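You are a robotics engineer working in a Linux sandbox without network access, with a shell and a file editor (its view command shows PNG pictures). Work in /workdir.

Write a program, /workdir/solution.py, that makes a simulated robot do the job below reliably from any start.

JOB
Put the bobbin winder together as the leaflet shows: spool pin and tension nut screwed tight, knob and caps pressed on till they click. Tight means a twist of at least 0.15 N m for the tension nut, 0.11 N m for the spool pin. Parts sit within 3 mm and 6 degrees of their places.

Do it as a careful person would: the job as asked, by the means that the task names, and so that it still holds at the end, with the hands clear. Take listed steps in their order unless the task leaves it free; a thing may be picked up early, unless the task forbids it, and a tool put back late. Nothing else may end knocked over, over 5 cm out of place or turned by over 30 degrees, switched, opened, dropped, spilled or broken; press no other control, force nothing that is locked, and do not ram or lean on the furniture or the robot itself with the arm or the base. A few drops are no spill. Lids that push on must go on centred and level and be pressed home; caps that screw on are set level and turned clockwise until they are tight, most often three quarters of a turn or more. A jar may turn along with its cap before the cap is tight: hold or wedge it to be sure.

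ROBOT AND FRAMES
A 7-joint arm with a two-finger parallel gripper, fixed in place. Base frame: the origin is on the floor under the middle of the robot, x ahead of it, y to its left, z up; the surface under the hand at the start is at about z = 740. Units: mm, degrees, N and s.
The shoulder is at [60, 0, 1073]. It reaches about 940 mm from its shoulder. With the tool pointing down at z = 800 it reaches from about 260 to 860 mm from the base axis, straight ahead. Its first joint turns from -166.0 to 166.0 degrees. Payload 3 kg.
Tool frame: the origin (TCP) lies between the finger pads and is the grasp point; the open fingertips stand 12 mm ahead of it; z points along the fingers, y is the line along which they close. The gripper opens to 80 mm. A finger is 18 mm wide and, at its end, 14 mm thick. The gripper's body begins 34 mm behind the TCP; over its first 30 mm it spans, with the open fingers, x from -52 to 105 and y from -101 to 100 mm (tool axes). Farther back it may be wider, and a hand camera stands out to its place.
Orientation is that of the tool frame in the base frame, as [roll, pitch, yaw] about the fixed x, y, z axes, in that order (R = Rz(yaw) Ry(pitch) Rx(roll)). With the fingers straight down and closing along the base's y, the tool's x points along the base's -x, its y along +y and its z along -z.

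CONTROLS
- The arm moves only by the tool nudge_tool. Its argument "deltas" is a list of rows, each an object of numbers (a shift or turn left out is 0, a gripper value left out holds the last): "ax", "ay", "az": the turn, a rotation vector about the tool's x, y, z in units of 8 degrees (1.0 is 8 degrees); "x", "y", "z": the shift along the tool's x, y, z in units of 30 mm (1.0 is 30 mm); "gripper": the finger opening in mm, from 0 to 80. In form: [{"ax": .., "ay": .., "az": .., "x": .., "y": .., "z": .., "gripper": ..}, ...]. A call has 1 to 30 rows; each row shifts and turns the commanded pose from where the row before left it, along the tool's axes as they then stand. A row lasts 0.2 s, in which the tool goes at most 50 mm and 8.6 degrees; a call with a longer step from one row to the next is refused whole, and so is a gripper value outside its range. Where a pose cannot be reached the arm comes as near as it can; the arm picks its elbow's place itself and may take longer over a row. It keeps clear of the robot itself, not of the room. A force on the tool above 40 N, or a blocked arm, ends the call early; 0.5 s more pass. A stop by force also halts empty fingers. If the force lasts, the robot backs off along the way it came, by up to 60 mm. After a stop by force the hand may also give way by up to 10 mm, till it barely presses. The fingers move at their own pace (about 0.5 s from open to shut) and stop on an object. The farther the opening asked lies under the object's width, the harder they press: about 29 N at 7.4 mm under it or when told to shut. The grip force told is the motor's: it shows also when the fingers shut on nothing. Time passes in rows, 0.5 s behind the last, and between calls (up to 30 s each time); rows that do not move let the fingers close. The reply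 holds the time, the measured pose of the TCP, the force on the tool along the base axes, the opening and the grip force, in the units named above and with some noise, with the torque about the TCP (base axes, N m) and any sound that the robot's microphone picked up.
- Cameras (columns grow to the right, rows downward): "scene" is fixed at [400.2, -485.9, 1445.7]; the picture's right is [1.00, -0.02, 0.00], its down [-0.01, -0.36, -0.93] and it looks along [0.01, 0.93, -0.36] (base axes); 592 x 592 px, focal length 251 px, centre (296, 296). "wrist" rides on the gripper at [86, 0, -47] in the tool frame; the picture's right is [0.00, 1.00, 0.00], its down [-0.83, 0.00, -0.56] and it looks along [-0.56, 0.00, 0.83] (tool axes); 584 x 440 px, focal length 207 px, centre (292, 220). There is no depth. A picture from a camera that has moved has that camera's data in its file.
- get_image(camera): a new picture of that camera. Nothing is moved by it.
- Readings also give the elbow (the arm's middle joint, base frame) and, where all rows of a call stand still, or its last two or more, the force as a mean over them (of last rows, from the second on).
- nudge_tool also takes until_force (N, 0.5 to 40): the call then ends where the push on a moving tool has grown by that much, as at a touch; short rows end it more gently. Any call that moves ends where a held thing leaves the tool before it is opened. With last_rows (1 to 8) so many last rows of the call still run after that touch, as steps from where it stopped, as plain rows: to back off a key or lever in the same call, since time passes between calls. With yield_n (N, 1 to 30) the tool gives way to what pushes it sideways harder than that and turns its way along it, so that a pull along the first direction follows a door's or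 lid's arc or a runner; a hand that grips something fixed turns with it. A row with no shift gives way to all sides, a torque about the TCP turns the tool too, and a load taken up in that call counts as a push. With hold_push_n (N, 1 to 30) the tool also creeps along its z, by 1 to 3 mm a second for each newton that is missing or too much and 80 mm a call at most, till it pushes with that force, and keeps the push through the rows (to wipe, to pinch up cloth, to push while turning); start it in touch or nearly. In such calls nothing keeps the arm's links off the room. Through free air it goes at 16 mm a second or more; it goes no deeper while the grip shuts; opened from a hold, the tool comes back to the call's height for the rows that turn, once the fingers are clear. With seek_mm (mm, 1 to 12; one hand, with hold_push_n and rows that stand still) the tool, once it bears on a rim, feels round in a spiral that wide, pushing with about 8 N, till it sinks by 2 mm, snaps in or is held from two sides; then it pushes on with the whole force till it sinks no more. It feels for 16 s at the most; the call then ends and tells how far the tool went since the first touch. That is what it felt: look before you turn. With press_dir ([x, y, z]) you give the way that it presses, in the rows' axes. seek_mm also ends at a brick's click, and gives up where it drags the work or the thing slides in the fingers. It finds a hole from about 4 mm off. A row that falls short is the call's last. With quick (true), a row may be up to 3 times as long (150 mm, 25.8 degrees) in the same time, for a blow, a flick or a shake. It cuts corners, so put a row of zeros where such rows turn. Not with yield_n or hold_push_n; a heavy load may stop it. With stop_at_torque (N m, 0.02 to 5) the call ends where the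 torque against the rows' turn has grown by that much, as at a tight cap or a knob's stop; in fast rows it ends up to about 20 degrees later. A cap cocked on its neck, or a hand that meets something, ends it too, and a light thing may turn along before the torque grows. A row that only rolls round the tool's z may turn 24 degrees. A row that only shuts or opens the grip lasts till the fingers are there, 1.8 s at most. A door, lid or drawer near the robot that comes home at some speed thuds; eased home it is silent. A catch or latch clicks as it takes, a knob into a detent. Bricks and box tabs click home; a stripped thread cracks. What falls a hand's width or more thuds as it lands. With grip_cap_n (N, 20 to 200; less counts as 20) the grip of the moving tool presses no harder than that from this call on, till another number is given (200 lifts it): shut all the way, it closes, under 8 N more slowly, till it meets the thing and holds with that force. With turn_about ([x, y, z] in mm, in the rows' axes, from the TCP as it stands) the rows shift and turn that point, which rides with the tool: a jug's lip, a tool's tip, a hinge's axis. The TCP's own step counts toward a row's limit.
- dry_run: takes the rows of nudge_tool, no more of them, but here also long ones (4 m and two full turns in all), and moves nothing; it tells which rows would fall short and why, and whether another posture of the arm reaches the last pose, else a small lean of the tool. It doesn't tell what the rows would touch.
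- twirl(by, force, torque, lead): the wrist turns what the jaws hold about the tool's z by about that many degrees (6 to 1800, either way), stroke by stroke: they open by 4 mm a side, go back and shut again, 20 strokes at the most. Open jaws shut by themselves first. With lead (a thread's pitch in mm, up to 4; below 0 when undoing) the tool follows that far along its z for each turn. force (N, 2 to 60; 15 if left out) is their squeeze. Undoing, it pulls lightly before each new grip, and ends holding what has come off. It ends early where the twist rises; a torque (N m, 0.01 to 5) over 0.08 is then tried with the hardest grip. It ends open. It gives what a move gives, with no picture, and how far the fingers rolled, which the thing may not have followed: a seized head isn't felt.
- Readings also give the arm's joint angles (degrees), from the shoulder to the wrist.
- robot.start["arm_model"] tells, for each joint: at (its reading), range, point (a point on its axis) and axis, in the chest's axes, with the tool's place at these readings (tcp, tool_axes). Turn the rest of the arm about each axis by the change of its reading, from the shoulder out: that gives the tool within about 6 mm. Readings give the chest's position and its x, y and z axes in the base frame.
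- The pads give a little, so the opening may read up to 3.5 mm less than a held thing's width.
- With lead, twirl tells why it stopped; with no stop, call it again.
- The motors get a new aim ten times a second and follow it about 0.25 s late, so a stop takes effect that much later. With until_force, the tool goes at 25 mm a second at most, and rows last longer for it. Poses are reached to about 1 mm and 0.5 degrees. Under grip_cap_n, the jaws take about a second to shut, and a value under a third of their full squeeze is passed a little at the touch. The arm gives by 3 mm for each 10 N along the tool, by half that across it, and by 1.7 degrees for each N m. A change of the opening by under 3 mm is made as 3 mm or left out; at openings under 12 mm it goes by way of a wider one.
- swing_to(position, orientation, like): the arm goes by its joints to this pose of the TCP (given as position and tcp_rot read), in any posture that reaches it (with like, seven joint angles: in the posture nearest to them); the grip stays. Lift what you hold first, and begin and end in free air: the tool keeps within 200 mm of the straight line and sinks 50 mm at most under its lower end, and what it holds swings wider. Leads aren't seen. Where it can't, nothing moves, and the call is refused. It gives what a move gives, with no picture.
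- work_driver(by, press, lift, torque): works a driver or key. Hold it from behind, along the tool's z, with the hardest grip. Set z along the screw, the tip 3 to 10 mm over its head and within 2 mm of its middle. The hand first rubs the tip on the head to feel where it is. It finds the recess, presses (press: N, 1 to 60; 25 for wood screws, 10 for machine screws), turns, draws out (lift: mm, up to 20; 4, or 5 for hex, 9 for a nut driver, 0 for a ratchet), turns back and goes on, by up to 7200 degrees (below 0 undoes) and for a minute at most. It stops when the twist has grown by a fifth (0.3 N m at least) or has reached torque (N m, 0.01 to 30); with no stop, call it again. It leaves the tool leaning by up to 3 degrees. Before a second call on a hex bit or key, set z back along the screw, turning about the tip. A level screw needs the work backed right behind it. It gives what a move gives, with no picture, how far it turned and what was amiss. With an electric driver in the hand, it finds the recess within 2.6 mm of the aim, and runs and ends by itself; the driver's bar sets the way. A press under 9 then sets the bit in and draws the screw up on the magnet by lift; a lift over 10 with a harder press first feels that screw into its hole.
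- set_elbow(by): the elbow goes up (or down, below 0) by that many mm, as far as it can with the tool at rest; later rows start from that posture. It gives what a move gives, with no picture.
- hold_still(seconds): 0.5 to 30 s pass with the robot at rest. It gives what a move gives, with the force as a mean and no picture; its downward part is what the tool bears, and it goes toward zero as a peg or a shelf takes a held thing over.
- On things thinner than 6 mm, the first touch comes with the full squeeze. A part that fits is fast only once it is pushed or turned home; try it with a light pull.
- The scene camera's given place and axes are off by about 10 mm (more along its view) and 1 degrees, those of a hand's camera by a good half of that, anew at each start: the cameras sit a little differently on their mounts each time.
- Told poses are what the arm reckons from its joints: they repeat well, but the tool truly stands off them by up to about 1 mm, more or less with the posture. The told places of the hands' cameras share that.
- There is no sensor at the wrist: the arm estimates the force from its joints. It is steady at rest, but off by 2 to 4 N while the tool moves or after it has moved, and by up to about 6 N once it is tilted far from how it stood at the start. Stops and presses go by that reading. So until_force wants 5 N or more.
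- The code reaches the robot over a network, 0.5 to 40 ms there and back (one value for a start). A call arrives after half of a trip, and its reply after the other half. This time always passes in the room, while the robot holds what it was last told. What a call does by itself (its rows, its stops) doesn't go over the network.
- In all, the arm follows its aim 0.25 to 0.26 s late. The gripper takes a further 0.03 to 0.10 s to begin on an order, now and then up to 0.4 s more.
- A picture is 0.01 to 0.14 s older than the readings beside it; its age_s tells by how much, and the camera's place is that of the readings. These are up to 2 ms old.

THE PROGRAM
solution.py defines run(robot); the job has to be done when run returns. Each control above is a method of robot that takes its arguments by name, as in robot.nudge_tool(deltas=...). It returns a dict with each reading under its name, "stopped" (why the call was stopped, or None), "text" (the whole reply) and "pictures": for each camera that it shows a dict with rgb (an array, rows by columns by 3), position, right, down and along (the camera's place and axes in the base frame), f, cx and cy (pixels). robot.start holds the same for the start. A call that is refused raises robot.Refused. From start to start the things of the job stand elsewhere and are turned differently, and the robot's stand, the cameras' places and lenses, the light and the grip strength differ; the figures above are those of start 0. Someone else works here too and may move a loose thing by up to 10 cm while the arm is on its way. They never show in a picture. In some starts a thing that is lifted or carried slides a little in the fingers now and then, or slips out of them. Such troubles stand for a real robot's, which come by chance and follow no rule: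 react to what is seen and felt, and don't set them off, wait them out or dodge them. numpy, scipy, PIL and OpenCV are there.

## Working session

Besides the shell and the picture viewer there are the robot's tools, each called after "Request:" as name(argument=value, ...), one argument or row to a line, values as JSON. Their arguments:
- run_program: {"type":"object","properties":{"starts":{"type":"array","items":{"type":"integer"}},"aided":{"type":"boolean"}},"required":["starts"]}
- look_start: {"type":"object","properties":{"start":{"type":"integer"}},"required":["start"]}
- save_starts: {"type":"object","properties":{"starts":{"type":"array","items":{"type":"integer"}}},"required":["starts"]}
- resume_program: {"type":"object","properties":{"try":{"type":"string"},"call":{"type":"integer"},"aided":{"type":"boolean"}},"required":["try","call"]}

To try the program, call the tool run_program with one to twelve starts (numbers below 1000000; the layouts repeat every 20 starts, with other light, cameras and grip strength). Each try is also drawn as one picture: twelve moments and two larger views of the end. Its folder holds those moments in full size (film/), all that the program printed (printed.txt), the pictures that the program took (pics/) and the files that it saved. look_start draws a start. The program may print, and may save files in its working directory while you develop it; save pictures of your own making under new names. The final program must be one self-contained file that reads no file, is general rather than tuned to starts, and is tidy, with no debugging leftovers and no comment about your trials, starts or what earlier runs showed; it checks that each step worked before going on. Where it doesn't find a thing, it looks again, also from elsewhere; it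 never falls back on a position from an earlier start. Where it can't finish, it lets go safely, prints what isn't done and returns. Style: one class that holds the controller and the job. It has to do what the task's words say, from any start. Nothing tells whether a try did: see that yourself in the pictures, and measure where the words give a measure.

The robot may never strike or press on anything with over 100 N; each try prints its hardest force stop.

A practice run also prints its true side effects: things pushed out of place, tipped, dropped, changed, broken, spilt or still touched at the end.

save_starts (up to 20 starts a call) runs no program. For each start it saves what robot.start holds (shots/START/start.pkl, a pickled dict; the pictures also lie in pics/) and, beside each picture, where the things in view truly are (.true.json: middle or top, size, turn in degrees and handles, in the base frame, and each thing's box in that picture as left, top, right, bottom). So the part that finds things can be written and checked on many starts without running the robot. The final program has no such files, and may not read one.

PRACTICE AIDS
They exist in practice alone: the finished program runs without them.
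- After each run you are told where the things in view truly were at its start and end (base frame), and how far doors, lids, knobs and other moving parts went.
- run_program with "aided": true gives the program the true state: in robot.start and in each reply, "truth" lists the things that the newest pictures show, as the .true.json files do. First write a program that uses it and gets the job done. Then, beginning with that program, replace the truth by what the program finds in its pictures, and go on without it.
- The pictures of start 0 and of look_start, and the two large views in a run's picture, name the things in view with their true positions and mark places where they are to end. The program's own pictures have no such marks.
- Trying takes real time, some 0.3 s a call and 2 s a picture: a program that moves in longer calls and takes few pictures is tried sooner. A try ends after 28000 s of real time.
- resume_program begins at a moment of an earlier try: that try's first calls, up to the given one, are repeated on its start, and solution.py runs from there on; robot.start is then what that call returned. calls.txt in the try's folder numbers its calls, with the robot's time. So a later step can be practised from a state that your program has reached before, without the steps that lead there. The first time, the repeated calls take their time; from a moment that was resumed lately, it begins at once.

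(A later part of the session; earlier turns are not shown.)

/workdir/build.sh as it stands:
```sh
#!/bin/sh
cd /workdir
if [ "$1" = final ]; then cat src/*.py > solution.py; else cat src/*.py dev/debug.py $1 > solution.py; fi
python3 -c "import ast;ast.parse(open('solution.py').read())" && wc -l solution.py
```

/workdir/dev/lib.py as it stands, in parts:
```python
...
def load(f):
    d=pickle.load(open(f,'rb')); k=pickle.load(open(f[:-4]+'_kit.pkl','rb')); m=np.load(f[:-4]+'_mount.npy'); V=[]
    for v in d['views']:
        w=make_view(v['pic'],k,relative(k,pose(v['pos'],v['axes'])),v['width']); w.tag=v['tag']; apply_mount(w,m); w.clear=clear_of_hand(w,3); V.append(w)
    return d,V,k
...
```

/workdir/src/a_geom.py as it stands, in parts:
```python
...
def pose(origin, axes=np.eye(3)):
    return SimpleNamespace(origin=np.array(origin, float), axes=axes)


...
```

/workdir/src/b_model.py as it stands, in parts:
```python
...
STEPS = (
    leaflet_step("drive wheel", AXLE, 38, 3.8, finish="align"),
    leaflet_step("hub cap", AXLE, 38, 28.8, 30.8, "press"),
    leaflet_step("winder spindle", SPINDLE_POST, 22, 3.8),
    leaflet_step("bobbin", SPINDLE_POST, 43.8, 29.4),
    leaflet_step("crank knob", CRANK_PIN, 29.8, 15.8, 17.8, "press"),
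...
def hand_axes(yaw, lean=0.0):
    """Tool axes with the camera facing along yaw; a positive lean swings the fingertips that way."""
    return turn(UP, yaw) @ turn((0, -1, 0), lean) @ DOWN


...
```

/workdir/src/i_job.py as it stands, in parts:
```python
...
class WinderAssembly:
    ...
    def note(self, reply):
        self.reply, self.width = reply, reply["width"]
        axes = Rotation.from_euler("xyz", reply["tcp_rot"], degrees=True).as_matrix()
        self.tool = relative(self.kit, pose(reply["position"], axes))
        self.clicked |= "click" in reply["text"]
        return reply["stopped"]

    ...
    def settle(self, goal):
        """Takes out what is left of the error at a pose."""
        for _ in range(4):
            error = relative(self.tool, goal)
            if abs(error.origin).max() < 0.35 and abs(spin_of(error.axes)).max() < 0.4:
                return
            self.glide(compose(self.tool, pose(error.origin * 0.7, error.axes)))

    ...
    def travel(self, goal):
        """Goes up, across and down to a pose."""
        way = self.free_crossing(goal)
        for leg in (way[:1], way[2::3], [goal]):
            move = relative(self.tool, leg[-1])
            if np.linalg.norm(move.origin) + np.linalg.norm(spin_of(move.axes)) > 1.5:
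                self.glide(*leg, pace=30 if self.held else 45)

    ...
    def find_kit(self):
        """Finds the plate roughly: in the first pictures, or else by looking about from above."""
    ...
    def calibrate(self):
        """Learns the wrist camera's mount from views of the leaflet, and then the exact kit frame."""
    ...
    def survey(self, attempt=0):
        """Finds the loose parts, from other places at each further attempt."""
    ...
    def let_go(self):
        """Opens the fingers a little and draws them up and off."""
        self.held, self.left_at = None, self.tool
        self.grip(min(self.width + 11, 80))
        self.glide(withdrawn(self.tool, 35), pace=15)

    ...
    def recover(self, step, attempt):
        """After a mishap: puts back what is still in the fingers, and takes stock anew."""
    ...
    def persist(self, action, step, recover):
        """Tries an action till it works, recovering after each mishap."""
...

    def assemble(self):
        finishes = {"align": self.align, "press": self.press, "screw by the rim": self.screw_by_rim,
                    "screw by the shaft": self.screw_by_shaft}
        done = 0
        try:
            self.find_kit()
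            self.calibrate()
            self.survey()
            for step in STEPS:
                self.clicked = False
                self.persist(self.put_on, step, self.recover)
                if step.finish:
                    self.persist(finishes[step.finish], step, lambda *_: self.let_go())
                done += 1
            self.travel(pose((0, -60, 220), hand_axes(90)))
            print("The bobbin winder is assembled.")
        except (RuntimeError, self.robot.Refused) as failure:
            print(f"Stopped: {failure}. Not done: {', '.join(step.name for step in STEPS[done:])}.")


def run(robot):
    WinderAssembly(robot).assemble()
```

```bash
cd /workdir; cut -c1-200 runs/017_start10/log.txt | sed -n 18,80p; grep -n -i "click\|sound\|heard" runs/017_start*/calls.txt runs/017_start*/log.txt | head; sed -n 100,112p runs/017_start10/calls.txt | cut -c1-250
```

```text
    #81 t132 nudge {'until_force': 7}  [59.45 -0.03 49.35] F [0.2, -1.3, -1.4] Tz 0.14 w 23.8 stopped in row 3: the force on the tool changed by as much as was aske 
  bottom at 4.3
    #82 t133 nudge  g35 [59.52  0.04 49.45] F [-0.2, -1.6, 0.5] Tz 0.15 w 34.7  
    #84 t136 nudge  g80 [59.52 -0.38 83.95] F [-0.2, -0.3, -0.4] Tz -0.08 w 79.9  
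  plate [-0.22  0.24 -0.  ] -0.00 crank -7.9 q 0.66 (0s)
  gap 0.08 q [0.81, 0.81]
== align drive wheel #89 t138
    #90 t140 nudge  g36 [ 40.43 -33.02  73.95] F [-0.2, 1.4, 1.3] Tz 0.03 w 36.4  
    #92 t145 nudge {'until_force': 7}  [59.87  0.39 48.75] F [-0.7, 0.6, 1.3] Tz 0.0 w 36.4  
    #93 t146 nudge  g0 [59.95  0.47 48.95] F [-0.5, 0.3, 1.8] Tz 0.02 w 23.8  
    #94 t147 nudge {'until_force': 7}  [59.24 -0.1  48.95] F [-1.1, -1.4, 0.7] Tz 0.11 w 23.8  
    #95 t148 nudge  g35 [59.24 -0.1  48.95] F [-0.7, -0.9, 1.1] Tz 0.07 w 34.7  
    #97 t151 nudge  g80 [59.45  0.11 84.35] F [-0.1, 0.7, 2.1] Tz -0.07 w 79.9  
  plate [-0.67  0.26 -0.16] -0.38 crank 0.7 q 0.61 (0s)
  gap 0.02 q [0.71, 0.71]
== put_on hub cap #102 t153
  measured (array([  73.68, -119.22,   -8.22]), 'tilt 0.0 head -45 q 0.49', 'moved', array([-0.71,  0.37, -1.03]))
  direct cost 0.68 (0s)
  grasp hub cap [  73.68 -119.22    5.78] yaw 85 lean 0 in part [ 0. -0. 14.] open 34 room [ 1.78  6.11 20.44]
    #112 t163 nudge  g34 [  74.19 -119.71   42.55] F [0.1, -0.1, 0.5] Tz -0.01 w 34.0  
    settled [ 0.48 -0.07  0.69] [  73.68 -119.22   23.63] yaw 85 lean 0
    #120 t173 nudge {'until_force': 7}  [  74.19 -119.29    9.85] F [-1.2, -0.6, 1.3] Tz 0.07 w 34.0  
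    #121 t176 nudge {'until_force': 6}  [  73.63 -118.72    5.85] F [-0.1, -0.5, 1.6] Tz 0.11 w 34.0  
    #122 t177 nudge  g0 [  73.56 -118.65    5.85] F [-0.4, 0.0, 1.4] Tz 0.13 w 20.3  
  plate [-0.65  0.    0.09] -0.30 crank 0.3 q 0.60 (0s)
  held [ 0.58  0.   14.06] fit [-0.54  0.1  14.58] tilt 0.4 q 0.72 
    #131 t187 nudge {'until_force': 7}  [58.53 -0.24 75.15] F [-1.9, 0.4, 1.0] Tz 0.04 w 20.3  
    settled [ 0.11 -0.13  0.11] [58.92  0.05 75.15] yaw 140 lean 0
    #135 t193 nudge {'until_force': 7}  [59.45  0.11 64.65] F [-1.6, -0.4, 0.6] Tz 0.11 w 20.3 stopped in row 12: the force on the tool changed by as much as was ask 
    #136 t194 nudge {'until_force': 7}  [59.24  0.04 64.45] F [1.4, -0.1, 2.5] Tz 0.11 w 20.3  
  bottom at 30.4
    #137 t195 nudge  g31 [58.67 -0.53 63.45] F [-0.5, -0.8, 0.1] Tz 0.04 w 31.3  
    #139 t198 nudge  g80 [58.46 -0.32 97.85] F [-0.9, -0.1, -0.2] Tz -0.06 w 79.9  
  plate [-0.31 -0.18  0.38] -0.27 crank 0.2 q 0.63 (0s)
  gap 1.1 q [0.64, 0.66]
== press hub cap #144 t201
    #146 t203 nudge  g0 [ 89.77 -25.28  78.25] F [-0.2, -0.2, 0.7] Tz 0.04 w 0.0  
    settled [-0.25 -0.08 -0.07] [ 59.69  -0.46 111.18] yaw 140 lean 0
    #151 t212 nudge {'until_force': 7}  [59.74 -0.6  81.15] F [0.7, -1.2, 2.8] Tz 0.02 w 0.0  
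    settled [-0.04  0.13  0.03] [59.69 -0.46 81.18] yaw 140 lean 0
    #152 t216 nudge {'until_force': 18}  [59.73 -0.31 75.85] F [-0.4, -2.0, 1.5] Tz 0.02 w 0.0 stopped in row 17: the force on the tool changed by as much as was ask {'heard': 'snap'}
    #153 t219 nudge {'until_force': 27}  [59.95 -0.24 75.45] F [-1.0, -0.5, 0.4] Tz 0.08 w 0.0 stopped in row 16: the force on the tool changed by as much as was ask 
    #154 t224 nudge {'until_force': 36}  [59.88 -0.45 75.45] F [-4.6, -4.0, 5.0] Tz 0.23 w 0.0 stopped in row 19: the force on the tool changed by as much as was ask 
!! #155 press RuntimeError('the hub cap has not clicked')
    #156 t226 nudge  g11 [60.51  0.47 99.85] F [-0.7, 1.0, 1.2] Tz -0.03 w 11.0  
== press hub cap #157 t228
    #159 t229 nudge  g0 [ 60.3    0.54 134.45] F [-0.5, -1.4, -0.4] Tz -0.01 w 0.0  
    settled [-0.04  0.13 -0.87] [ 59.69  -0.46 111.18] yaw 140 lean 0
    #165 t239 nudge {'until_force': 7}  [59.52 -0.53 80.65] F [-0.3, 0.2, 2.1] Tz 0.09 w 0.0  
    settled [0.17 0.06 0.33] [59.69 -0.46 81.18] yaw 140 lean 0
    #167 t244 nudge {'until_force': 18}  [60.02 -0.74 75.65] F [-0.8, 0.4, 1.2] Tz 0.16 w 0.0 stopped in row 17: the force on the tool changed by as much as was ask 
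    #168 t247 nudge {'until_force': 27}  [60.16 -0.88 75.65] F [-1.7, -0.6, 0.3] Tz -0.01 w 0.0 stopped in row 15: the force on the tool changed by as much as was ask 
    #169 t252 nudge {'until_force': 36}  [60.09 -0.24 75.65] F [2.0, 0.1, 3.4] Tz 0.14 w 0.0 stopped in row 19: the force on the tool changed by as much as was ask 
!! #170 press RuntimeError('the hub cap has not clicked')
    #171 t254 nudge  g11 [60.16 -0.88 99.75] F [0.8, -1.1, -0.1] Tz -0.03 w 11.0  
== press hub cap #172 t255
    #174 t256 nudge  g0 [ 60.09  -1.09 135.05] F [-0.2, 0.0, 0.2] Tz -0.14 w 0.0  
    settled [ 0.03  0.06 -0.17] [ 59.69  -0.46 111.18] yaw 140 lean 0
    #176 t262 nudge {'until_force': 7}  [59.66  0.04 80.95] F [-0.8, 0.4, 2.0] Tz 0.16 w 0.0  
    settled [ 0.31 -0.08  0.13] [59.69 -0.46 81.18] yaw 140 lean 0
    #178 t267 nudge {'until_force': 18}  [59.38 -0.53 75.55] F [0.7, -0.3, 1.3] Tz 0.05 w 0.0 stopped in row 18: the force on the tool changed by as much as was ask 
    #179 t270 nudge {'until_force': 27}  [59.59 -0.6  75.55] F [-0.4, -0.4, 2.3] Tz -0.01 w 0.0 stopped in row 14: the force on the tool changed by as much as was ask 
    #180 t275 nudge {'until_force': 36}  [59.59 -0.74 75.55] F [-1.3, -0.7, 5.8] Tz -0.05 w 0.0 stopped in row 18: the force on the tool changed by as much as was ask 
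runs/017_start10/log.txt:58:    #152 t216 nudge {'until_force': 18}  [59.73 -0.31 75.85] F [-0.4, -2.0, 1.5] Tz 0.02 w 0.0 stopped in row 17: the force on the tool changed by as much as was ask {'heard': 'snap'}
runs/017_start10/log.txt:61:!! #155 press RuntimeError('the hub cap has not clicked')
runs/017_start10/log.txt:71:!! #170 press RuntimeError('the hub cap has not clicked')
runs/017_start10/log.txt:81:!! #181 press RuntimeError('the hub cap has not clicked')
runs/017_start10/log.txt:91:!! #196 press RuntimeError('the hub cap has not clicked')
runs/017_start10/log.txt:101:!! #211 press RuntimeError('the hub cap has not clicked')
runs/017_start10/log.txt:111:!! #223 press RuntimeError('the hub cap has not clicked')
runs/017_start5/log.txt:58:    #139 t206 nudge {'until_force': 27}  [59.94  0.66 75.63] F [-0.5, 0.2, 0.1] Tz 0.05 w 0.0 stopped in row 17: the force on the tool changed by as much as was ask {'heard': 'snap'}
runs/017_start5/log.txt:60:!! #141 press RuntimeError('the hub cap has not clicked')
runs/017_start5/log.txt:70:!! #156 press RuntimeError('the hub cap has not clicked')
100 150.7 s dry_run
101 153.2 s nudge_tool
102 153.2 s get_image
103 153.9 s dry_run
104 156.4 s nudge_tool
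105 156.4 s get_image
106 156.5 s dry_run
107 159.0 s nudge_tool
108 160.1 s nudge_tool
109 160.1 s get_image
110 161.5 s dry_run
111 161.5 s dry_run
112 162.6 s nudge_tool
```

```bash
cd /workdir && python3 - <<'EOF'
p='src/i_job.py'; s=open(p).read()
s=s.replace('''self.clicked |= "click" in reply["text"]''','''self.clicked |= any(sound in str(reply.get("heard")) for sound in ("snap", "click"))''')
s=s.replace("abs(error.origin).max() < 0.35 and","abs(error.origin).max() < 0.45 and")
a=s.index('    def assemble(self)'); b=s.index('def run(robot)')
s=s[:a]+'''    def finish(self, step):
        finishes = {"align": self.align, "press": self.press, "screw by the rim": self.screw_by_rim,
                    "screw by the shaft": self.screw_by_shaft}
        if step.finish:
            self.persist(finishes[step.finish], step, lambda *_: self.let_go())

    def assemble(self):
        done = 0
        try:
            self.find_kit()
            self.calibrate()
            self.survey()
            for step in STEPS:
                self.clicked = False
                self.persist(self.put_on, step, self.recover)
                self.finish(step)
                done += 1
            self.travel(pose((0, -60, 220), hand_axes(90)))
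            print("The bobbin winder is assembled.")
        except (RuntimeError, self.robot.Refused) as failure:
            print(f"Stopped: {failure}. Not done: {', '.join(step.name for step in STEPS[done:])}.")


'''+s[b:]
open(p,'w').write(s)
EOF
cat > dev/mkresume.py <<'EOF'
# usage: mkresume.py run_start call [last step index]
import sys,pickle,base64,subprocess
run,call=sys.argv[1],int(sys.argv[2]); last=int(sys.argv[3]) if len(sys.argv)>3 else 12
d=pickle.load(open('/workdir/runs/%s/rec.pkl'%run,'rb'))
n,phase,idx,state=[s for s in d['snaps'] if s[0]==call][0]
open('/workdir/dev/_resume.py','w').write('''
def RESUME(w,robot):
    import base64
    st=_pk.loads(base64.b64decode(%r)); st['fitted']=list(STEPS[:st['fitted']]); w.robot=robot
    w.least_width=0; w.left_at=None; vars(w).update(st); _S.last=None; _S.n=0; w.note(robot.start)
    phase=%r; i=len(w.fitted)-(phase not in('put_on','recover'))
    try:
        for k,step in enumerate(STEPS[i:%d]):
            if k or phase in('put_on','recover'):
                w.clicked=False
                if not k and phase=='recover': w.recover(step,1)
                w.persist(w.put_on,step,w.recover)
            w.finish(step)
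        w.travel(pose((0,-60,220),hand_axes(90))); print('resume done')
    except RuntimeError as e: print('Stopped',e)
'''.replace('_S.n=0','_S.n=%d'%call)%(base64.b64encode(state),phase,last+1))
subprocess.run(['/workdir/build.sh','dev/_resume.py'])
EOF
python3 dev/mkresume.py 017_start10 144
```

```text
1596 solution.py
```

Request:
resume_program(
  try="017_start10",
  call=144,
  aided=true,
)

```text
start 10: the program ran to its end; ended at 951 s after 426 calls; force stops 0; side effects: none; picture: runs/018_start10/film.png
truly, at the start (base frame, mm): drive wheel middle [544.0, 339.0, 761.0], turned -45.0 degrees; winder spindle middle [417.0, 255.0, 768.0], turned -45.0 degrees; steel bobbin middle [385.0, 202.0, 745.0], turned -17.0 degrees; tension disc middle [396.0, 516.0, 760.0], turned -45.0 degrees; tension disc middle [435.0, 477.0, 760.0], turned -45.0 degrees; tension spring middle [350.0, 562.0, 755.0], turned -45.0 degrees; spool felt middle [477.0, 434.0, 760.0], turned -45.0 degrees; orange spool middle [120.0, 499.0, 770.0], turned 98.0 degrees; hub cap middle [318.0, 277.0, 747.0], turned 108.0 degrees; crank knob middle [463.0, 301.0, 764.0], turned 135.0 degrees; tension nut middle [241.0, 402.0, 755.0], turned -63.0 degrees; spool pin middle [192.0, 504.0, 756.0], turned -140.0 degrees; spool cap middle [172.0, 579.0, 755.0], turned -94.0 degrees; winder base middle [350.0, 414.0, 789.0], turned -45.0 degrees; folded green t-shirt middle [675.0, 138.0, 771.0], turned -44.0 degrees; folded grey t-shirt middle [679.0, 148.0, 750.0], turned -46.0 degrees
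truly, at the end (base frame, mm): drive wheel middle [392.0, 371.0, 785.0], turned -44.0 degrees; winder spindle middle [350.0, 411.0, 792.0], turned 11.0 degrees; steel bobbin middle [350.0, 411.0, 803.0], turned 87.0 degrees; tension disc middle [302.0, 422.0, 794.0], turned 58.0 degrees; tension disc middle [302.0, 423.0, 797.0], turned 50.0 degrees; tension spring middle [302.0, 423.0, 806.0], turned -6.0 degrees; spool felt middle [477.0, 434.0, 760.0], turned -45.0 degrees; hub cap middle [392.0, 372.0, 806.0], turned 163.0 degrees; crank knob middle [416.0, 347.0, 801.0], turned 168.0 degrees; tension nut middle [302.0, 423.0, 821.0], turned -20.0 degrees; spool pin middle [305.0, 483.0, 812.0], turned 168.0 degrees; winder base middle [348.0, 413.0, 789.0], turned -44.0 degrees; work board middle [438.0, 502.0, 749.0], turned -45.0 degrees; winder leaflet middle [526.0, 589.0, 881.0], turned -45.0 degrees; thread wax middle [91.0, 703.0, 750.0], turned 135.0 degrees; green spool middle [135.0, 747.0, 762.0], turned 135.0 degrees
spool pin: there is no room for the hand
spool pin: the arm fell short of its aim (out of reach)
spool pin: the arm fell short of its aim (out of reach)
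spool pin: the arm fell short of its aim (out of reach)
spool pin: the arm fell short of its aim (out of reach)
spool pin: the arm fell short of its aim (out of reach)
Stopped no way was found to fit the spool pin
```

```bash
cd /workdir; cut -c1-170 runs/018_start10/log.txt | sed 's/stopped in row/stop/; s/: the force on the tool changed.*was ask[e]*//; s/nudge //; s/until_force/uf/' | grep -v "settled\| g[1-9]"
```

```text
== press hub cap #144 t201
    #146 t202  g0 [ 89.84 -25.21  78.15] F [0.1, -0.3, 0.5] Tz 0.05 w 0.0  
    #149 t209 {'uf': 7}  [59.17  0.53 81.05] F [0.2, 0.7, 1.3] Tz 0.07 w 0.0  
    #151 t213 {'uf': 18}  [59.88 -0.31 76.85] F [0.8, -0.4, 3.2] Tz 0.02 w 0.0 stop 16 {'hea
== put_on winder spindle #152 t215
  measured (array([159.41, -64.44,  -0.27]), 'tilt 0.0 head -74 q 0.70', 'moved', array([-0.43,  0.25, -0.09]))
  direct cost 1.50 (0s)
  grasp winder spindle [159.41 -64.44  25.23] yaw 126 lean 0 in part [ 0.  -0.  25.5] open 28 room [10.96  2.06 19.5 ]
    #165 t231 {'uf': 7}  [159.71 -64.88  28.55] F [-1.1, -1.0, 1.4] Tz 0.07 w 28.1  
    #166 t233 {'uf': 6}  [159.43 -64.03  25.85] F [-1.3, -1.8, 1.3] Tz 0.04 w 28.1  
    #167 t234  g0 [159.43 -64.03  25.75] F [-1.7, -2.2, 1.1] Tz 0.05 w 15.1  
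  plate [-0.47  0.05 -0.05] -0.22 crank 0.2 q 0.60 (0s)
  held [ 0.42 -0.   26.01] fit [ 0.07  0.21 26.11] tilt 0.3 q 0.74 
    #179 t249 {'uf': 7}  [ 1.32  0.84 71.45] F [0.6, 0.7, 1.0] Tz 0.05 w 15.1  
    #181 t255 {'uf': 7}  [ 1.89 -0.01 49.75] F [-1.8, 0.9, 2.6] Tz 0.16 w 15.1 stop 23 
    #182 t256 {'uf': 7}  [ 2.03 -0.01 49.75] F [-1.5, 2.2, 3.6] Tz 0.05 w 15.1  
  bottom at 3.7
  plate [-0.56  0.02  0.25] -0.22 crank 0.1 q 0.59 (0s)
  gap -0.45 q [0.58, 0.54]
== put_on bobbin #191 t265
  measured (array([ 173.47, -124.3 ,   -7.92]), 'tilt 0.0 head 168 q 0.53', 'moved', array([-0.79, -0.13, -0.85]))
  direct cost 0.48 (0s)
  grasp bobbin [ 173.47 -124.3     5.58] yaw 98 lean 0 in part [ 0.   0.  13.5] open 37 room [ 1.58  5.9  25.  ]
    #210 t287 {'uf': 7}  [ 173.91 -124.32    8.85] F [0.7, 0.2, 0.2] Tz 0.11 w 37.1  
    #211 t289 {'uf': 6}  [ 172.99 -124.1     5.35] F [-0.5, 0.3, 0.0] Tz 0.07 w 37.1  
    #212 t290  g0 [ 172.99 -124.1     5.35] F [-0.6, 0.0, 0.1] Tz 0.07 w 22.9  
  plate [-0.57 -0.16  0.27] -0.09 crank 0.3 q 0.63 (1s)
  held [ 0.29 -0.   13.27] fit [ 0.78  0.11 13.33] tilt 0.2 q 0.6 
    #224 t306 {'uf': 7}  [ 1.96 -0.08 79.75] F [-0.2, -0.1, 1.0] Tz 0.15 w 22.9  
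    #228 t314 {'uf': 7}  [ 2.25  0.06 63.65] F [-1.5, -1.4, 2.3] Tz 0.03 w 22.9 stop 20 
    #229 t315 {'uf': 7}  [ 2.17  0.28 63.65] F [-1.3, -0.4, 5.8] Tz -0.03 w 22.9  
  bottom at 30.4
  plate [-0.3  -0.07  0.15] -0.20 crank 0.2 q 0.56 (1s)
  gap 0.35 q [0.57, 0.57]
== put_on crank knob #237 t322
  measured (array([159.28,   1.34,  -1.55]), 'tilt 1.6 head -85 q 0.81', 'moved', array([-0.39,  0.38, -1.1 ]))
  measured (array([159.22,   0.33,  -0.13]), 'tilt 0.0 head 98 q 0.58', 'moved', array([-0.1 , -0.55,  1.42]))
  direct cost 0.42 (0s)
  grasp crank knob [159.22   0.33  27.87] yaw 138 lean 0 in part [ 0.  0. 28.] open 31 room [12.03  6.05 22.92]
    #254 t345 {'uf': 7}  [158.87   0.74  31.75] F [0.5, 0.8, 0.8] Tz 0.14 w 31.0  
    #255 t347 {'uf': 6}  [159.29   0.03  27.45] F [0.4, 0.4, 1.0] Tz 0.07 w 31.0  
    #256 t348  g0 [159.29   0.03  27.45] F [0.4, 0.4, 1.0] Tz 0.07 w 17.6  
  plate [-0.54  0.06  0.44] -0.26 crank 0.4 q 0.55 (1s)
  held [-0.25 -0.   27.58] fit [-0.69  0.12 28.23] tilt 0.4 q 0.74 
    #268 t362 {'uf': 7}  [94.17 -0.31 79.95] F [-0.1, 0.0, 1.9] Tz 0.04 w 17.6  
    #273 t370 {'uf': 7}  [94.31 -0.45 64.65] F [0.5, 0.1, 3.4] Tz 0.04 w 17.6  
  bottom at 17.1
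  plate [ 0.08 -0.06  0.59] -0.34 crank 0.4 q 0.57 (0s)
  gap 0.88 q [0.86, 0.85]
== press crank knob #282 t379
    #284 t381  g0 [131.66  -6.6   84.65] F [-0.9, -0.6, 2.0] Tz -0.03 w 0.0  
    #286 t386 {'uf': 7}  [93.53 -0.53 87.15] F [0.1, -1.2, -0.5] Tz 0.15 w 0.0  
    #291 t395 {'uf': 18}  [94.59  1.1  81.45] F [-0.8, -0.7, 3.6] Tz -0.06 w 0.0 stop 19 {'h
== put_on tension disc #292 t396
  measured (array([-40.62, 105.28,  10.09]), 'tilt 0.0 head 96 q 0.61', 'moved', array([-0.33,  0.11, -0.68]))
  direct cost 1.56 (0s)
  grasp tension disc [-40.62 105.28  22.09] yaw 76 lean 0 in part [-0. -0. 12.] open 38 room [ 0.09  6.   18.54]
    #308 t415 {'uf': 7}  [-40.82 105.19  26.55] F [-1.5, 0.4, 1.2] Tz 0.07 w 38.3  
    #309 t418 {'uf': 6}  [-40.96 104.91  22.05] F [-2.6, 0.0, -0.6] Tz 0.09 w 38.3 stop 14 
    #310 t420 {'uf': 6}  [-41.11 105.05  22.05] F [-3.1, -1.1, 2.6] Tz -0.03 w 38.3 stop 5 
    #311 t421  g0 [-41.03 104.98  22.05] F [-1.1, 1.1, 1.1] Tz -0.06 w 23.2  
  plate [-0.48  0.05 -0.15] -0.07 crank 0.4 q 0.48 (9s)
  held [-0.34  0.   12.  ] fit [ 0.13 -0.04 12.62] tilt 1.2 q 0.5 
    #320 t441 {'uf': 7}  [-40.34 -24.14  97.05] F [0.2, -0.3, 0.6] Tz 0.1 w 23.2  
    #322 t444 {'uf': 7}  [-40.06 -25.27  93.95] F [0.1, -0.7, 1.6] Tz 0.0 w 23.2 stop 8 
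    #323 t445 {'uf': 7}  [-40.13 -25.2   93.95] F [-0.6, -0.9, 1.4] Tz 0.04 w 23.2 stop 4 
    #324 t451 {'hold_push_n': 8, 'seek_mm': 4}  [-41.9  -24.71  55.65] F [-1.2, -0.2, 1.0] Tz 0.06 w 23.0 stop 5: it sank and bears again, or is held from
    #325 t452 {'uf': 7}  [-41.83 -24.64  55.65] F [-1.6, -1.2, 6.6] Tz 0.06 w 23.0  
  bottom at 23.6
  plate [-0.72  0.17  0.17] -0.06 crank 0.4 q 0.51 (1s)
  gap 0.74 q [0.6, 0.6]
== put_on tension disc #334 t461
  measured (array([ 14.47, 105.74,  10.2 ]), 'tilt 0.0 head 86 q 0.59', 'moved', array([ 0.06,  1.39, -1.05]))
  direct cost 2.23 (0s)
  grasp tension disc [ 14.47 105.74  22.2 ] yaw 66 lean 0 in part [ 0. -0. 12.] open 38 room [0.2  6.01 6.63]
    #350 t480 {'uf': 7}  [ 14.54 105.52  26.35] F [-1.7, -0.4, 1.2] Tz 0.15 w 38.3  
    #351 t483 {'uf': 6}  [ 14.54 105.52  21.95] F [-0.5, -3.1, 4.3] Tz 0.04 w 38.3 stop 14 
    #352 t485 {'uf': 6}  [ 14.47 105.45  21.95] F [0.1, -1.8, 2.3] Tz -0.02 w 38.3 stop 5 
    #353 t486  g0 [ 14.47 105.45  21.95] F [0.4, -1.5, 2.3] Tz -0.01 w 23.0  
  plate [-0.66 -0.04 -0.06] -0.19 crank 0.4 q 0.52 (1s)
  held [-0.28  0.   12.  ] fit [-0.96 -0.   12.08] tilt 0.2 q 0.58 
    #362 t498 {'uf': 7}  [-40.48 -25.13  97.15] F [-2.3, 0.1, 1.6] Tz 0.06 w 23.0  
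    #363 t504 {'uf': 7}  [-40.77 -24.85  66.55] F [-0.4, -0.3, 1.7] Tz 0.01 w 23.0  
    #364 t507 {'uf': 7}  [-40.48 -24.56  59.55] F [-2.1, -1.4, 5.9] Tz 0.14 w 23.0  
  bottom at 27.5
  plate [-0.68  0.05  0.41] -0.30 crank 0.4 q 0.52 (1s)
  gap 0.58 q [0.63, 0.62]
== put_on tension spring #374 t517
  measured (array([-105.4 ,  104.97,    0.03]), 'tilt 0.0 head 43 q 0.52', 'moved', array([-1.08, -0.51,  0.26]))
  direct cost 0.88 (0s)
  grasp tension spring [-105.4   104.97   14.03] yaw 93 lean 0 in part [ 0.  0. 14.] open 25 room [ 2.03  6.01 22.39]
    #390 t539 {'uf': 7}  [-105.74  105.48   17.45] F [-0.6, -0.2, 2.4] Tz 0.17 w 25.0  
    #391 t540 {'uf': 6}  [-105.24  104.99   14.45] F [-2.4, 1.0, 0.4] Tz 0.06 w 25.0  
    #392 t542  g0 [-105.24  104.99   14.45] F [-2.2, 1.0, 0.2] Tz 0.08 w 12.2  
  plate [-0.48  0.3  -0.25] -0.26 crank 0.4 q 0.53 (1s)
  held [-0.01  0.   14.41] fit [-0.78 -0.08 14.41] tilt 0.5 q 0.49 
    #401 t552 {'uf': 7}  [-40.69 -25.06  98.75] F [-0.8, -0.5, 1.8] Tz 0.07 w 12.2  
    #402 t559 {'uf': 7}  [-41.19 -24.56  69.55] F [-0.1, -1.1, 1.5] Tz 0.16 w 12.2  
    #403 t560 {'uf': 7}  [-40.98 -24.63  65.15] F [-0.6, -1.0, 6.4] Tz -0.01 w 12.2  
  bottom at 30.7
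  plate [-0.84  0.01 -0.07] -0.26 crank 0.4 q 0.55 (1s)
  gap 2.49 q [0.42, 0.42]
== put_on tension nut #412 t570
  measured (array([-69.4 , -84.56,  -0.2 ]), 'tilt 0.0 head 151 q 0.47', 'moved', array([-0.61, -0.01,  0.31]))
  direct cost 1.11 (1s)
  grasp tension nut [-69.4  -84.56  13.8 ] yaw 101 lean 0 in part [-0.  0. 14.] open 37 room [1.8  6.31 9.17]
    #429 t591 {'uf': 7}  [-70.2  -84.3   17.75] F [-1.0, -1.3, 1.7] Tz 0.11 w 37.3  
    #430 t593 {'uf': 6}  [-69.56 -84.94  14.25] F [-1.0, -0.9, 1.7] Tz 0.01 w 37.3  
    #431 t594  g0 [-69.56 -84.94  14.35] F [-0.9, -1.1, 1.7] Tz 0.01 w 23.6  
  plate [-0.67  0.03  0.01] -0.23 crank 0.4 q 0.50 (12s)
  held [-0.39 -0.   14.54] fit [-0.68  0.13 15.  ] tilt 1.3 q 0.75 
    #440 t616 {'uf': 7}  [-40.41 -25.2   99.15] F [-0.5, -0.6, 1.1] Tz 0.03 w 23.4  
    #441 t619 {'uf': 7}  [-40.34 -25.41  88.65] F [-1.2, -0.4, 0.0] Tz 0.1 w 23.4 stop 13 
    #442 t620 {'uf': 7}  [-40.34 -25.41  88.65] F [-0.6, -1.1, 0.2] Tz 0.08 w 23.4 stop 4 
  bottom at 54.1
  plate [-0.88 -0.54  0.17] -0.03 crank 0.4 q 0.50 (1s)
  gap 5.49 q [0.6, 0.57]
== screw_by_rim tension nut #451 t629
  plate [-0.71 -0.52  0.16] -0.07 crank 0.4 q 0.52 (1s)
  gap 5.47 q [0.63, 0.61]
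    #463 t645 {'uf': 7}  [-40.77 -24.99  85.95] F [-2.1, -0.4, 0.6] Tz 0.22 w 37.3  
    #466 t701 twirl {'by': 900, 'force': 20, 'torque': 0.25, 'lead': 1.0}  [-39.84 -25.9   81.95] F [-1.1, 2.1, 0.1] Tz 0.11 w 37.8  {'fingers rolled': 900.0, 'strokes': 
    #467 t762 twirl {'by': 900, 'force': 20, 'torque': 0.25, 'lead': 1.0}  [-39.35 -26.11  79.95] F [-1.6, -1.6, 1.1] Tz 0.07 w 37.8  {'fingers rolled': 900.0, 'strokes':
    #468 t805 twirl {'by': 900, 'force': 20, 'torque': 0.25, 'lead': 1.0}  [-39.63 -26.54  79.15] F [0.5, 0.4, -0.8] Tz 0.14 w 37.3 the twist at the wrist rose to the tor
  plate [-0.33 -1.37 -0.12] 0.50 crank 0.4 q 0.55 (1s)
  gap -0.29 q [0.2, 0.21]
== put_on spool pin #476 t813
  measured (array([-175.02,   -8.38,   11.26]), 'tilt 102.4 head -94 q 0.52', 'moved', array([-2.03,  2.71, -5.89]))
  measured (array([-174.9 ,   -9.39,   12.98]), 'tilt 102.8 head -94 q 0.42', 'moved', array([ 0.04, -0.94,  1.44]))
  direct cost inf (0s)
  move cost 3.08 (2s)
  grasp spool pin [-177.27  -42.42   14.68] yaw 86 lean 10 in part [-9.01 -0.   31.91] open 18 room [ 1.3   5.64 18.74]
    #498 t848 {'uf': 7}  [-177.34  -41.53   19.45] F [-1.1, -0.9, 0.7] Tz 0.13 w 18.5  
    #499 t851 {'uf': 6}  [-178.12  -42.45   14.05] F [0.2, 0.5, 0.2] Tz 0.14 w 18.5  
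    #500 t852  g0 [-178.12  -42.45   14.05] F [-0.2, 0.5, 0.2] Tz 0.14 w 5.0  
  set down [195.23 -40.    17.89] yaw -180 lean 15
    #505 t863 {'uf': 7}  [195.09 -39.84  22.65] F [-1.7, 1.2, 0.9] Tz 0.14 w 5.0  
    #506 t866 {'uf': 6}  [195.72 -40.48  15.55] F [-1.2, 1.2, 2.9] Tz 0.21 w 5.0  
  bottom at -8.5
  measured (array([163.56, -39.67,  12.53]), 'tilt 99.9 head 2 q 0.53', 'moved', array([ 0.55,  2.35, -0.42]))
  measured (array([163.74, -40.22,  13.11]), 'tilt 100.4 head 3 q 0.47', 'moved', array([ 0.1 , -0.19,  0.21]))
  direct cost 3.14 (0s)
  grasp spool pin [210.24 -37.87  15.91] yaw 3 lean 50 in part [-11.2    0.    45.27] open 18 room [ 1.3   6.06 12.36]
    #535 t908 {'uf': 7}  [211.06 -37.69  19.05] F [1.2, -0.8, 1.3] Tz 0.3 w 18.0  
    #536 t910 {'uf': 6}  [210.   -38.19  16.35] F [2.0, -2.7, 0.4] Tz 0.19 w 18.0  
    #537 t911  g0 [210.21 -38.11  16.55] F [2.4, -1.9, 1.4] Tz 0.22 w 4.9  
    dry would fall short: row 6, 7 (row 6: the arm would meet the robot's body; short by 16.0 mm and 6.0 degrees; no clear posture reaches the last pose from 
  plate [-0.18 -1.47  0.07] 0.71 crank 0.4 q 0.50 (11s)
  held [27.2 -0.  37.9] fit [25.9   0.25 39.3 ] tilt 1.6 q 0.67 
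    #550 t937 {'uf': 7}  [-92.18  13.09  78.85] F [-1.0, 0.5, 1.7] Tz 0.06 w 4.9  
    #555 t944 {'uf': 7}  [-90.48  13.66  70.65] F [0.5, -0.9, 5.0] Tz -0.13 w 4.9  
  bottom at 5.5
    dry would fall short: row 1 (row 1: the arm would meet the robot's body; short by 14.0 mm and 0.0 degrees; another posture of the arm reaches the last pos
    dry would fall short: row 1 (row 1: the arm would meet the robot's body; short by 14.0 mm and 0.0 degrees; another posture of the arm reaches the last pos
    dry would fall short: row 1 (row 1: the arm would meet the robot's body; short by 14.0 mm and 0.0 degrees; another posture of the arm reaches the last pos
    dry would fall short: row 1 (row 1: the arm would meet the robot's body; short by 14.0 mm and 0.0 degrees; another posture of the arm reaches the last pos
    dry would fall short: row 1 (row 1: the arm would meet the robot's body; short by 14.0 mm and 0.0 degrees; another posture of the arm reaches the last pos
    dry would fall short: row 1 (row 1: the arm would meet the robot's body; short by 14.0 mm and 0.0 degrees; another posture of the arm reaches the last pos
    dry would fall short: row 1 (row 1: the arm would meet the robot's body; short by 14.0 mm and 0.0 degrees; another posture of the arm reaches the last pos
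!! #565 gap_under RuntimeError('there is no room for the hand')
!! #565 put_on RuntimeError('there is no room for the hand')
== recover spool pin #565 t947
    #566 t948   [-90.7   13.31 116.65] F [-0.6, -0.3, 2.9] Tz -0.13 w 79.9  {'out of reach, approached as far as the arm can': "row 2 (row 2: the arm would meet the
!! #566 let_go RuntimeError('the arm fell short of its aim (out of reach)')
!! #566 recover RuntimeError('the arm fell short of its aim (out of reach)')
== recover spool pin #566 t948
    #567 t949   [-90.84  13.45 119.25] F [0.3, -0.2, 2.3] Tz -0.19 w 79.9  {'out of reach, approached as far as the arm can': "row 1 (row 1: the arm would meet the 
!! #567 let_go RuntimeError('the arm fell short of its aim (out of reach)')
!! #567 recover RuntimeError('the arm fell short of its aim (out of reach)')
== recover spool pin #567 t949
    #568 t950   [-90.77  13.38 119.15] F [0.5, -0.2, 2.4] Tz -0.19 w 79.9  {'out of reach, approached as far as the arm can': "row 1 (row 1: the arm would meet the 
!! #568 let_go RuntimeError('the arm fell short of its aim (out of reach)')
!! #568 recover RuntimeError('the arm fell short of its aim (out of reach)')
== recover spool pin #568 t950
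    #569 t950   [-90.77  13.38 119.15] F [0.2, -0.2, 2.3] Tz -0.19 w 79.9  {'out of reach, approached as far as the arm can': "row 1 (row 1: the arm would meet the 
!! #569 let_go RuntimeError('the arm fell short of its aim (out of reach)')
!! #569 recover RuntimeError('the arm fell short of its aim (out of reach)')
== recover spool pin #569 t950
    #570 t951   [-90.77  13.38 119.15] F [0.4, -0.1, 2.4] Tz -0.19 w 79.9  {'out of reach, approached as far as the arm can': "row 1 (row 1: the arm would meet the 
!! #570 let_go RuntimeError('the arm fell short of its aim (out of reach)')
!! #570 recover RuntimeError('the arm fell short of its aim (out of reach)')
end #570 t951
```

View /workdir/runs/018_start10/film.png

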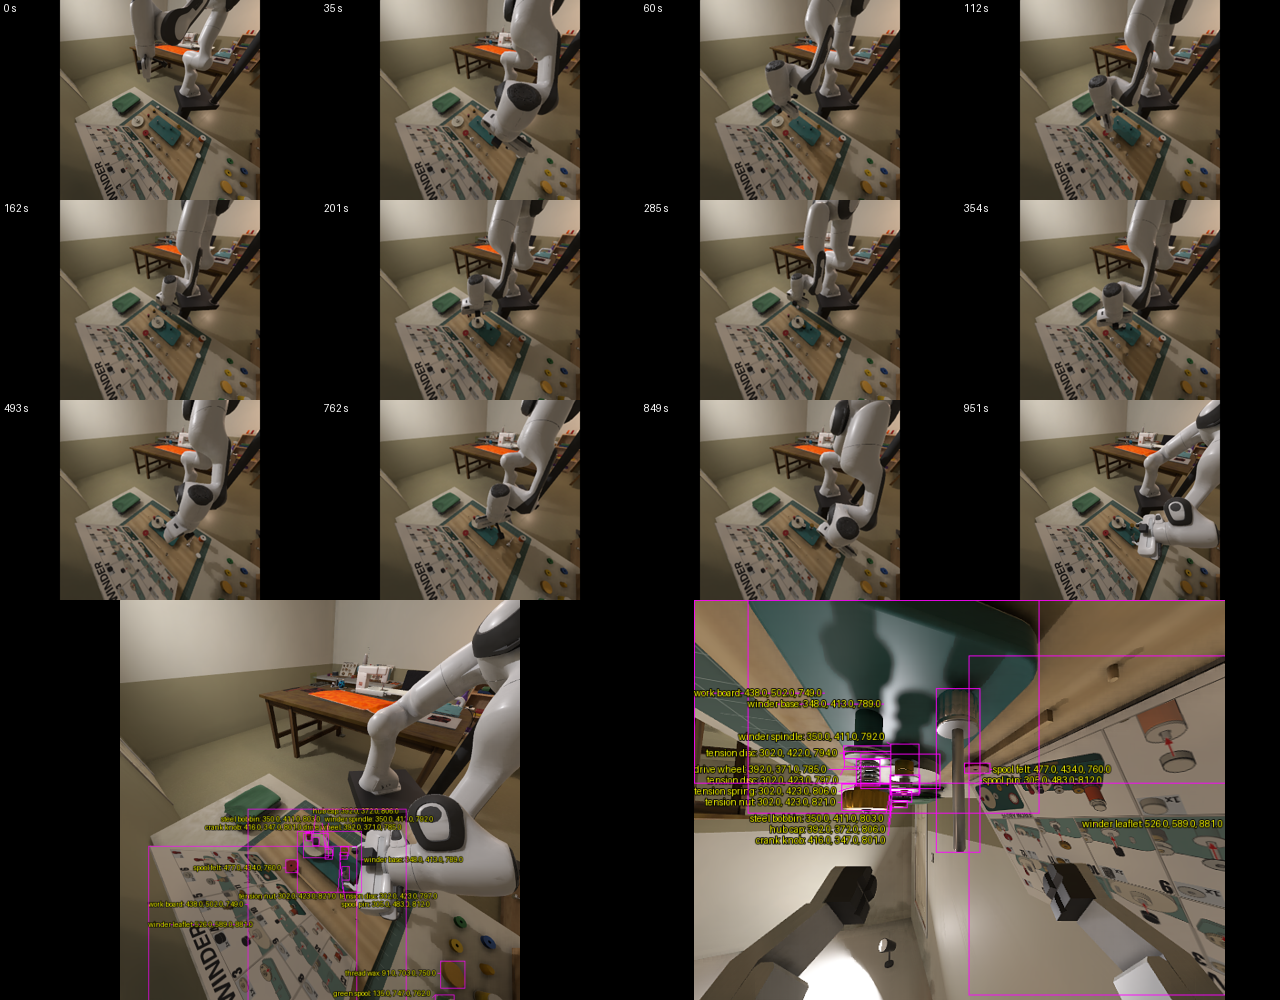

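```bash
cd /workdir && ls -la --time-style=full-iso runs/017_start10 runs/017_start5 runs/018_start10 | cut -c24-; ls -la --time-style=full-iso runs/017_start10/pics | sed -n '4p;$p';  ls -la --time-style=full-iso runs/017_start5/pics | sed -n '4p;$p'; ls -ld --time-style=full-iso runs/00[78]*; grep -n "heard\|twirl" runs/018_start10/log.txt | cut -c100-400; tail -3 runs/018_start10/log.txt; grep "#566 t" runs/018_start10/log.txt; cat runs/018_start10/printed.txt | head -3; nproc; uptime
```

```text
nt     4096 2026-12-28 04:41:43.705157850 +0000 .
nt     4096 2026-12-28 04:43:41.973152538 +0000 ..
nt     4851 1970-01-01 00:00:00.000000000 +0000 calls.txt
nt     4096 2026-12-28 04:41:43.669157851 +0000 film
nt  1162999 1970-01-01 00:00:00.000000000 +0000 film.png
nt    10125 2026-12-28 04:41:20.103843823 +0000 log.txt
nt     4096 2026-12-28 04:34:14.534607096 +0000 pics
nt      421 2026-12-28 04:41:20.103843823 +0000 printed.txt
nt 34062406 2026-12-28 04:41:20.137158908 +0000 rec.pkl
nt    81142 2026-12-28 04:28:28.137149866 +0000 solution.py



nt     4096 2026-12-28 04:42:44.957155099 +0000 .
nt     4096 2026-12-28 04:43:41.973152538 +0000 ..
nt     4783 1970-01-01 00:00:00.000000000 +0000 calls.txt
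nt     4096 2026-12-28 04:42:44.917155101 +0000 film
nt  1202482 1970-01-01 00:00:00.000000000 +0000 film.png
nt     9901 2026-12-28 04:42:19.961606769 +0000 log.txt
nt     4096 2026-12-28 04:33:34.170609050 +0000 pics
nt      421 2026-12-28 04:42:19.961606769 +0000 printed.txt
nt 34062425 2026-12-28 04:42:20.001156220 +0000 rec.pkl
nt    81142 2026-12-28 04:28:25.951413828 +0000 solution.py



nt     4096 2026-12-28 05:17:50.721060531 +0000 .
nt     4096 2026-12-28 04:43:41.973152538 +0000 ..
nt    12528 1970-01-01 00:00:00.000000000 +0000 calls.txt
nt     4096 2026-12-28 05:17:50.645060535 +0000 film
nt  1172842 1970-01-01 00:00:00.000000000 +0000 film.png
nt    20091 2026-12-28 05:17:22.021061820 +0000 log.txt
nt     4096 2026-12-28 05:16:28.720643875 +0000 pics
nt      367 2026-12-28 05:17:22.021061820 +0000 printed.txt
nt 56757881 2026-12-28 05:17:22.085061817 +0000 rec.pkl
nt    86977 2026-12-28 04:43:41.982148568 +0000 solution.py
-rw-r--r-- 1 agent agent    194 1970-01-01 00:00:00.000000000 +0000 000_scene.json
-rw-r--r-- 1 agent agent 388244 1970-01-01 00:00:00.000000000 +0000 170_wrist.png
-rw-r--r-- 1 agent agent    196 1970-01-01 00:00:00.000000000 +0000 000_scene.json
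-rw-r--r-- 1 agent agent 363060 1970-01-01 00:00:00.000000000 +0000 156_wrist.png
drwxr-xr-x 4 agent agent 4096 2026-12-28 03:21:39.181373615 +0000 runs/007_start41
drwxr-xr-x 4 agent agent 4096 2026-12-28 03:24:41.245365439 +0000 runs/007_start43
drwxr-xr-x 4 agent agent 4096 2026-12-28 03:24:57.193364723 +0000 runs/007_start44
drwxr-xr-x 4 agent agent 4096 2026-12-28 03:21:59.629372697 +0000 runs/007_start45
drwxr-xr-x 4 agent agent 4096 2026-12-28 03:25:32.337363145 +0000 runs/007_start46
drwxr-xr-x 4 agent agent 4096 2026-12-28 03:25:52.049362259 +0000 runs/007_start47
drwxr-xr-x 4 agent agent 4096 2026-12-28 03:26:12.261361352 +0000 runs/007_start48
drwxr-xr-x 4 agent agent 4096 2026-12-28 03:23:21.973368999 +0000 runs/007_start49
drwxr-xr-x 4 agent agent 4096 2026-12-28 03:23:41.929368103 +0000 runs/007_start50
drwxr-xr-x 4 agent agent 4096 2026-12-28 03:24:00.905367251 +0000 runs/008_start51
drwxr-xr-x 4 agent agent 4096 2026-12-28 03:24:19.993366393 +0000 runs/008_start52
drwxr-xr-x 4 agent agent 4096 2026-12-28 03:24:39.829365503 +0000 runs/008_start53
drwxr-xr-x 4 agent agent 4096 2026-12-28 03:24:58.457364666 +0000 runs/008_start54
drwxr-xr-x 4 agent agent 4096 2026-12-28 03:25:16.261363866 +0000 runs/008_start55
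drwxr-xr-x 4 agent agent 4096 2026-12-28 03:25:37.909362894 +0000 runs/008_start56
drwxr-xr-x 4 agent agent 4096 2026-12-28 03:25:57.937361995 +0000 runs/008_start57
drwxr-xr-x 4 agent agent 4096 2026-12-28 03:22:19.117371822 +0000 runs/008_start58
drwxr-xr-x 4 agent agent 4096 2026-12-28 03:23:43.457368034 +0000 runs/008_start60
pped in row 16: the force on the tool changed by as much as was ask {'heard': 'snap'}
stopped in row 19: the force on the tool changed by as much as was ask {'heard': 'snap'}
5] F [-1.1, 2.1, 0.1] Tz 0.11 w 37.8  {'fingers rolled': 900.0, 'strokes': 6}
5] F [-1.6, -1.6, 1.1] Tz 0.07 w 37.8  {'fingers rolled': 900.0, 'strokes': 6}
5] F [0.5, 0.4, -0.8] Tz 0.14 w 37.3 the twist at the wrist rose to the torque asked for {'fingers rolled': 364.0, 'strokes': 5}
!! #570 let_go RuntimeError('the arm fell short of its aim (out of reach)')
!! #570 recover RuntimeError('the arm fell short of its aim (out of reach)')
end #570 t951
    #566 t948 nudge   [-90.7   13.31 116.65] F [-0.6, -0.3, 2.9] Tz -0.13 w 79.9  {'out of reach, approached as far as the arm can': "row 2 (row 2: the arm would meet the robot's body; short by 12.0 mm and 0.0 degrees)"}
== recover spool pin #566 t948
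spool pin: there is no room for the hand
spool pin: the arm fell short of its aim (out of reach)
spool pin: the arm fell short of its aim (out of reach)
2
 05:23:22 up  4:57,  0 users,  load average: 0.00, 0.02, 0.02
```

```bash
cd /workdir && python3 - <<'EOF'
import pickle,glob
d=pickle.load(open(glob.glob('shots/10/start.pkl')[0],'rb'))
print(d['arm_model']); print(d['joint angles'],d['position'],d['tcp_rot'])
print(d['text'])
EOF
```

```text
{'at': [27.72, -19.26, 1.67, 140.84, 0.64, 58.51, 29.07], 'range': [[-164.0, 164.0], [-99.0, 99.0], [-164.0, 164.0], [6.0, 174.0], [-164.0, 164.0], [-33.0, 179.0], [-209.0, 119.0]], 'point': [[60.0, 0.0, 0.0], [60.0, 0.0, 0.0], [-32.3, -48.5, 298.3], [35.5, -10.1, 325.5], [359.1, 170.0, 194.7], [359.1, 170.0, 194.7], [435.9, 212.5, 87.5]], 'axis': [[0.0, 0.0, 1.0], [-0.4652, 0.8852, 0.0], [-0.292, -0.1534, 0.944], [-0.4893, 0.872, -0.0096], [0.7454, 0.4125, -0.5237], [-0.4842, 0.8749, -0.0001], [-0.0014, -0.0009, -1.0]], 'slides': [False, False, False, False, False, False, False], 'tcp': [435.8, 212.4, -12.5], 'tool_axes': [[-1.0, 0.0019, 0.0014], [0.0019, 1.0, -0.0009], [-0.0014, -0.0009, -1.0]]}
[27.7, -19.3, 1.7, 140.8, 0.6, 58.5, 29.1] [435.8, 212.4, 1060.4] [180.0, -0.1, 179.9]
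clock: 0.0
position: [435.8, 212.4, 1060.4]
tcp_rot: [180.0, -0.1, 179.9]
contact_force: [0.0, 0.0, 0.0]
wrist_torque: [0.0, 0.0, 0.0]
width: 79.9
gripper_force: 0.1
joint angles: [27.7, -19.3, 1.7, 140.8, 0.6, 58.5, 29.1]
elbow: [35.8, -10.0, 1399.0]
chest position: [0.0, -0.1, 1073.3]
chest axes: [[1.0, 0.0, 0.0], [0.0, 1.0, 0.0], [0.0, 0.0, 1.0]]
```

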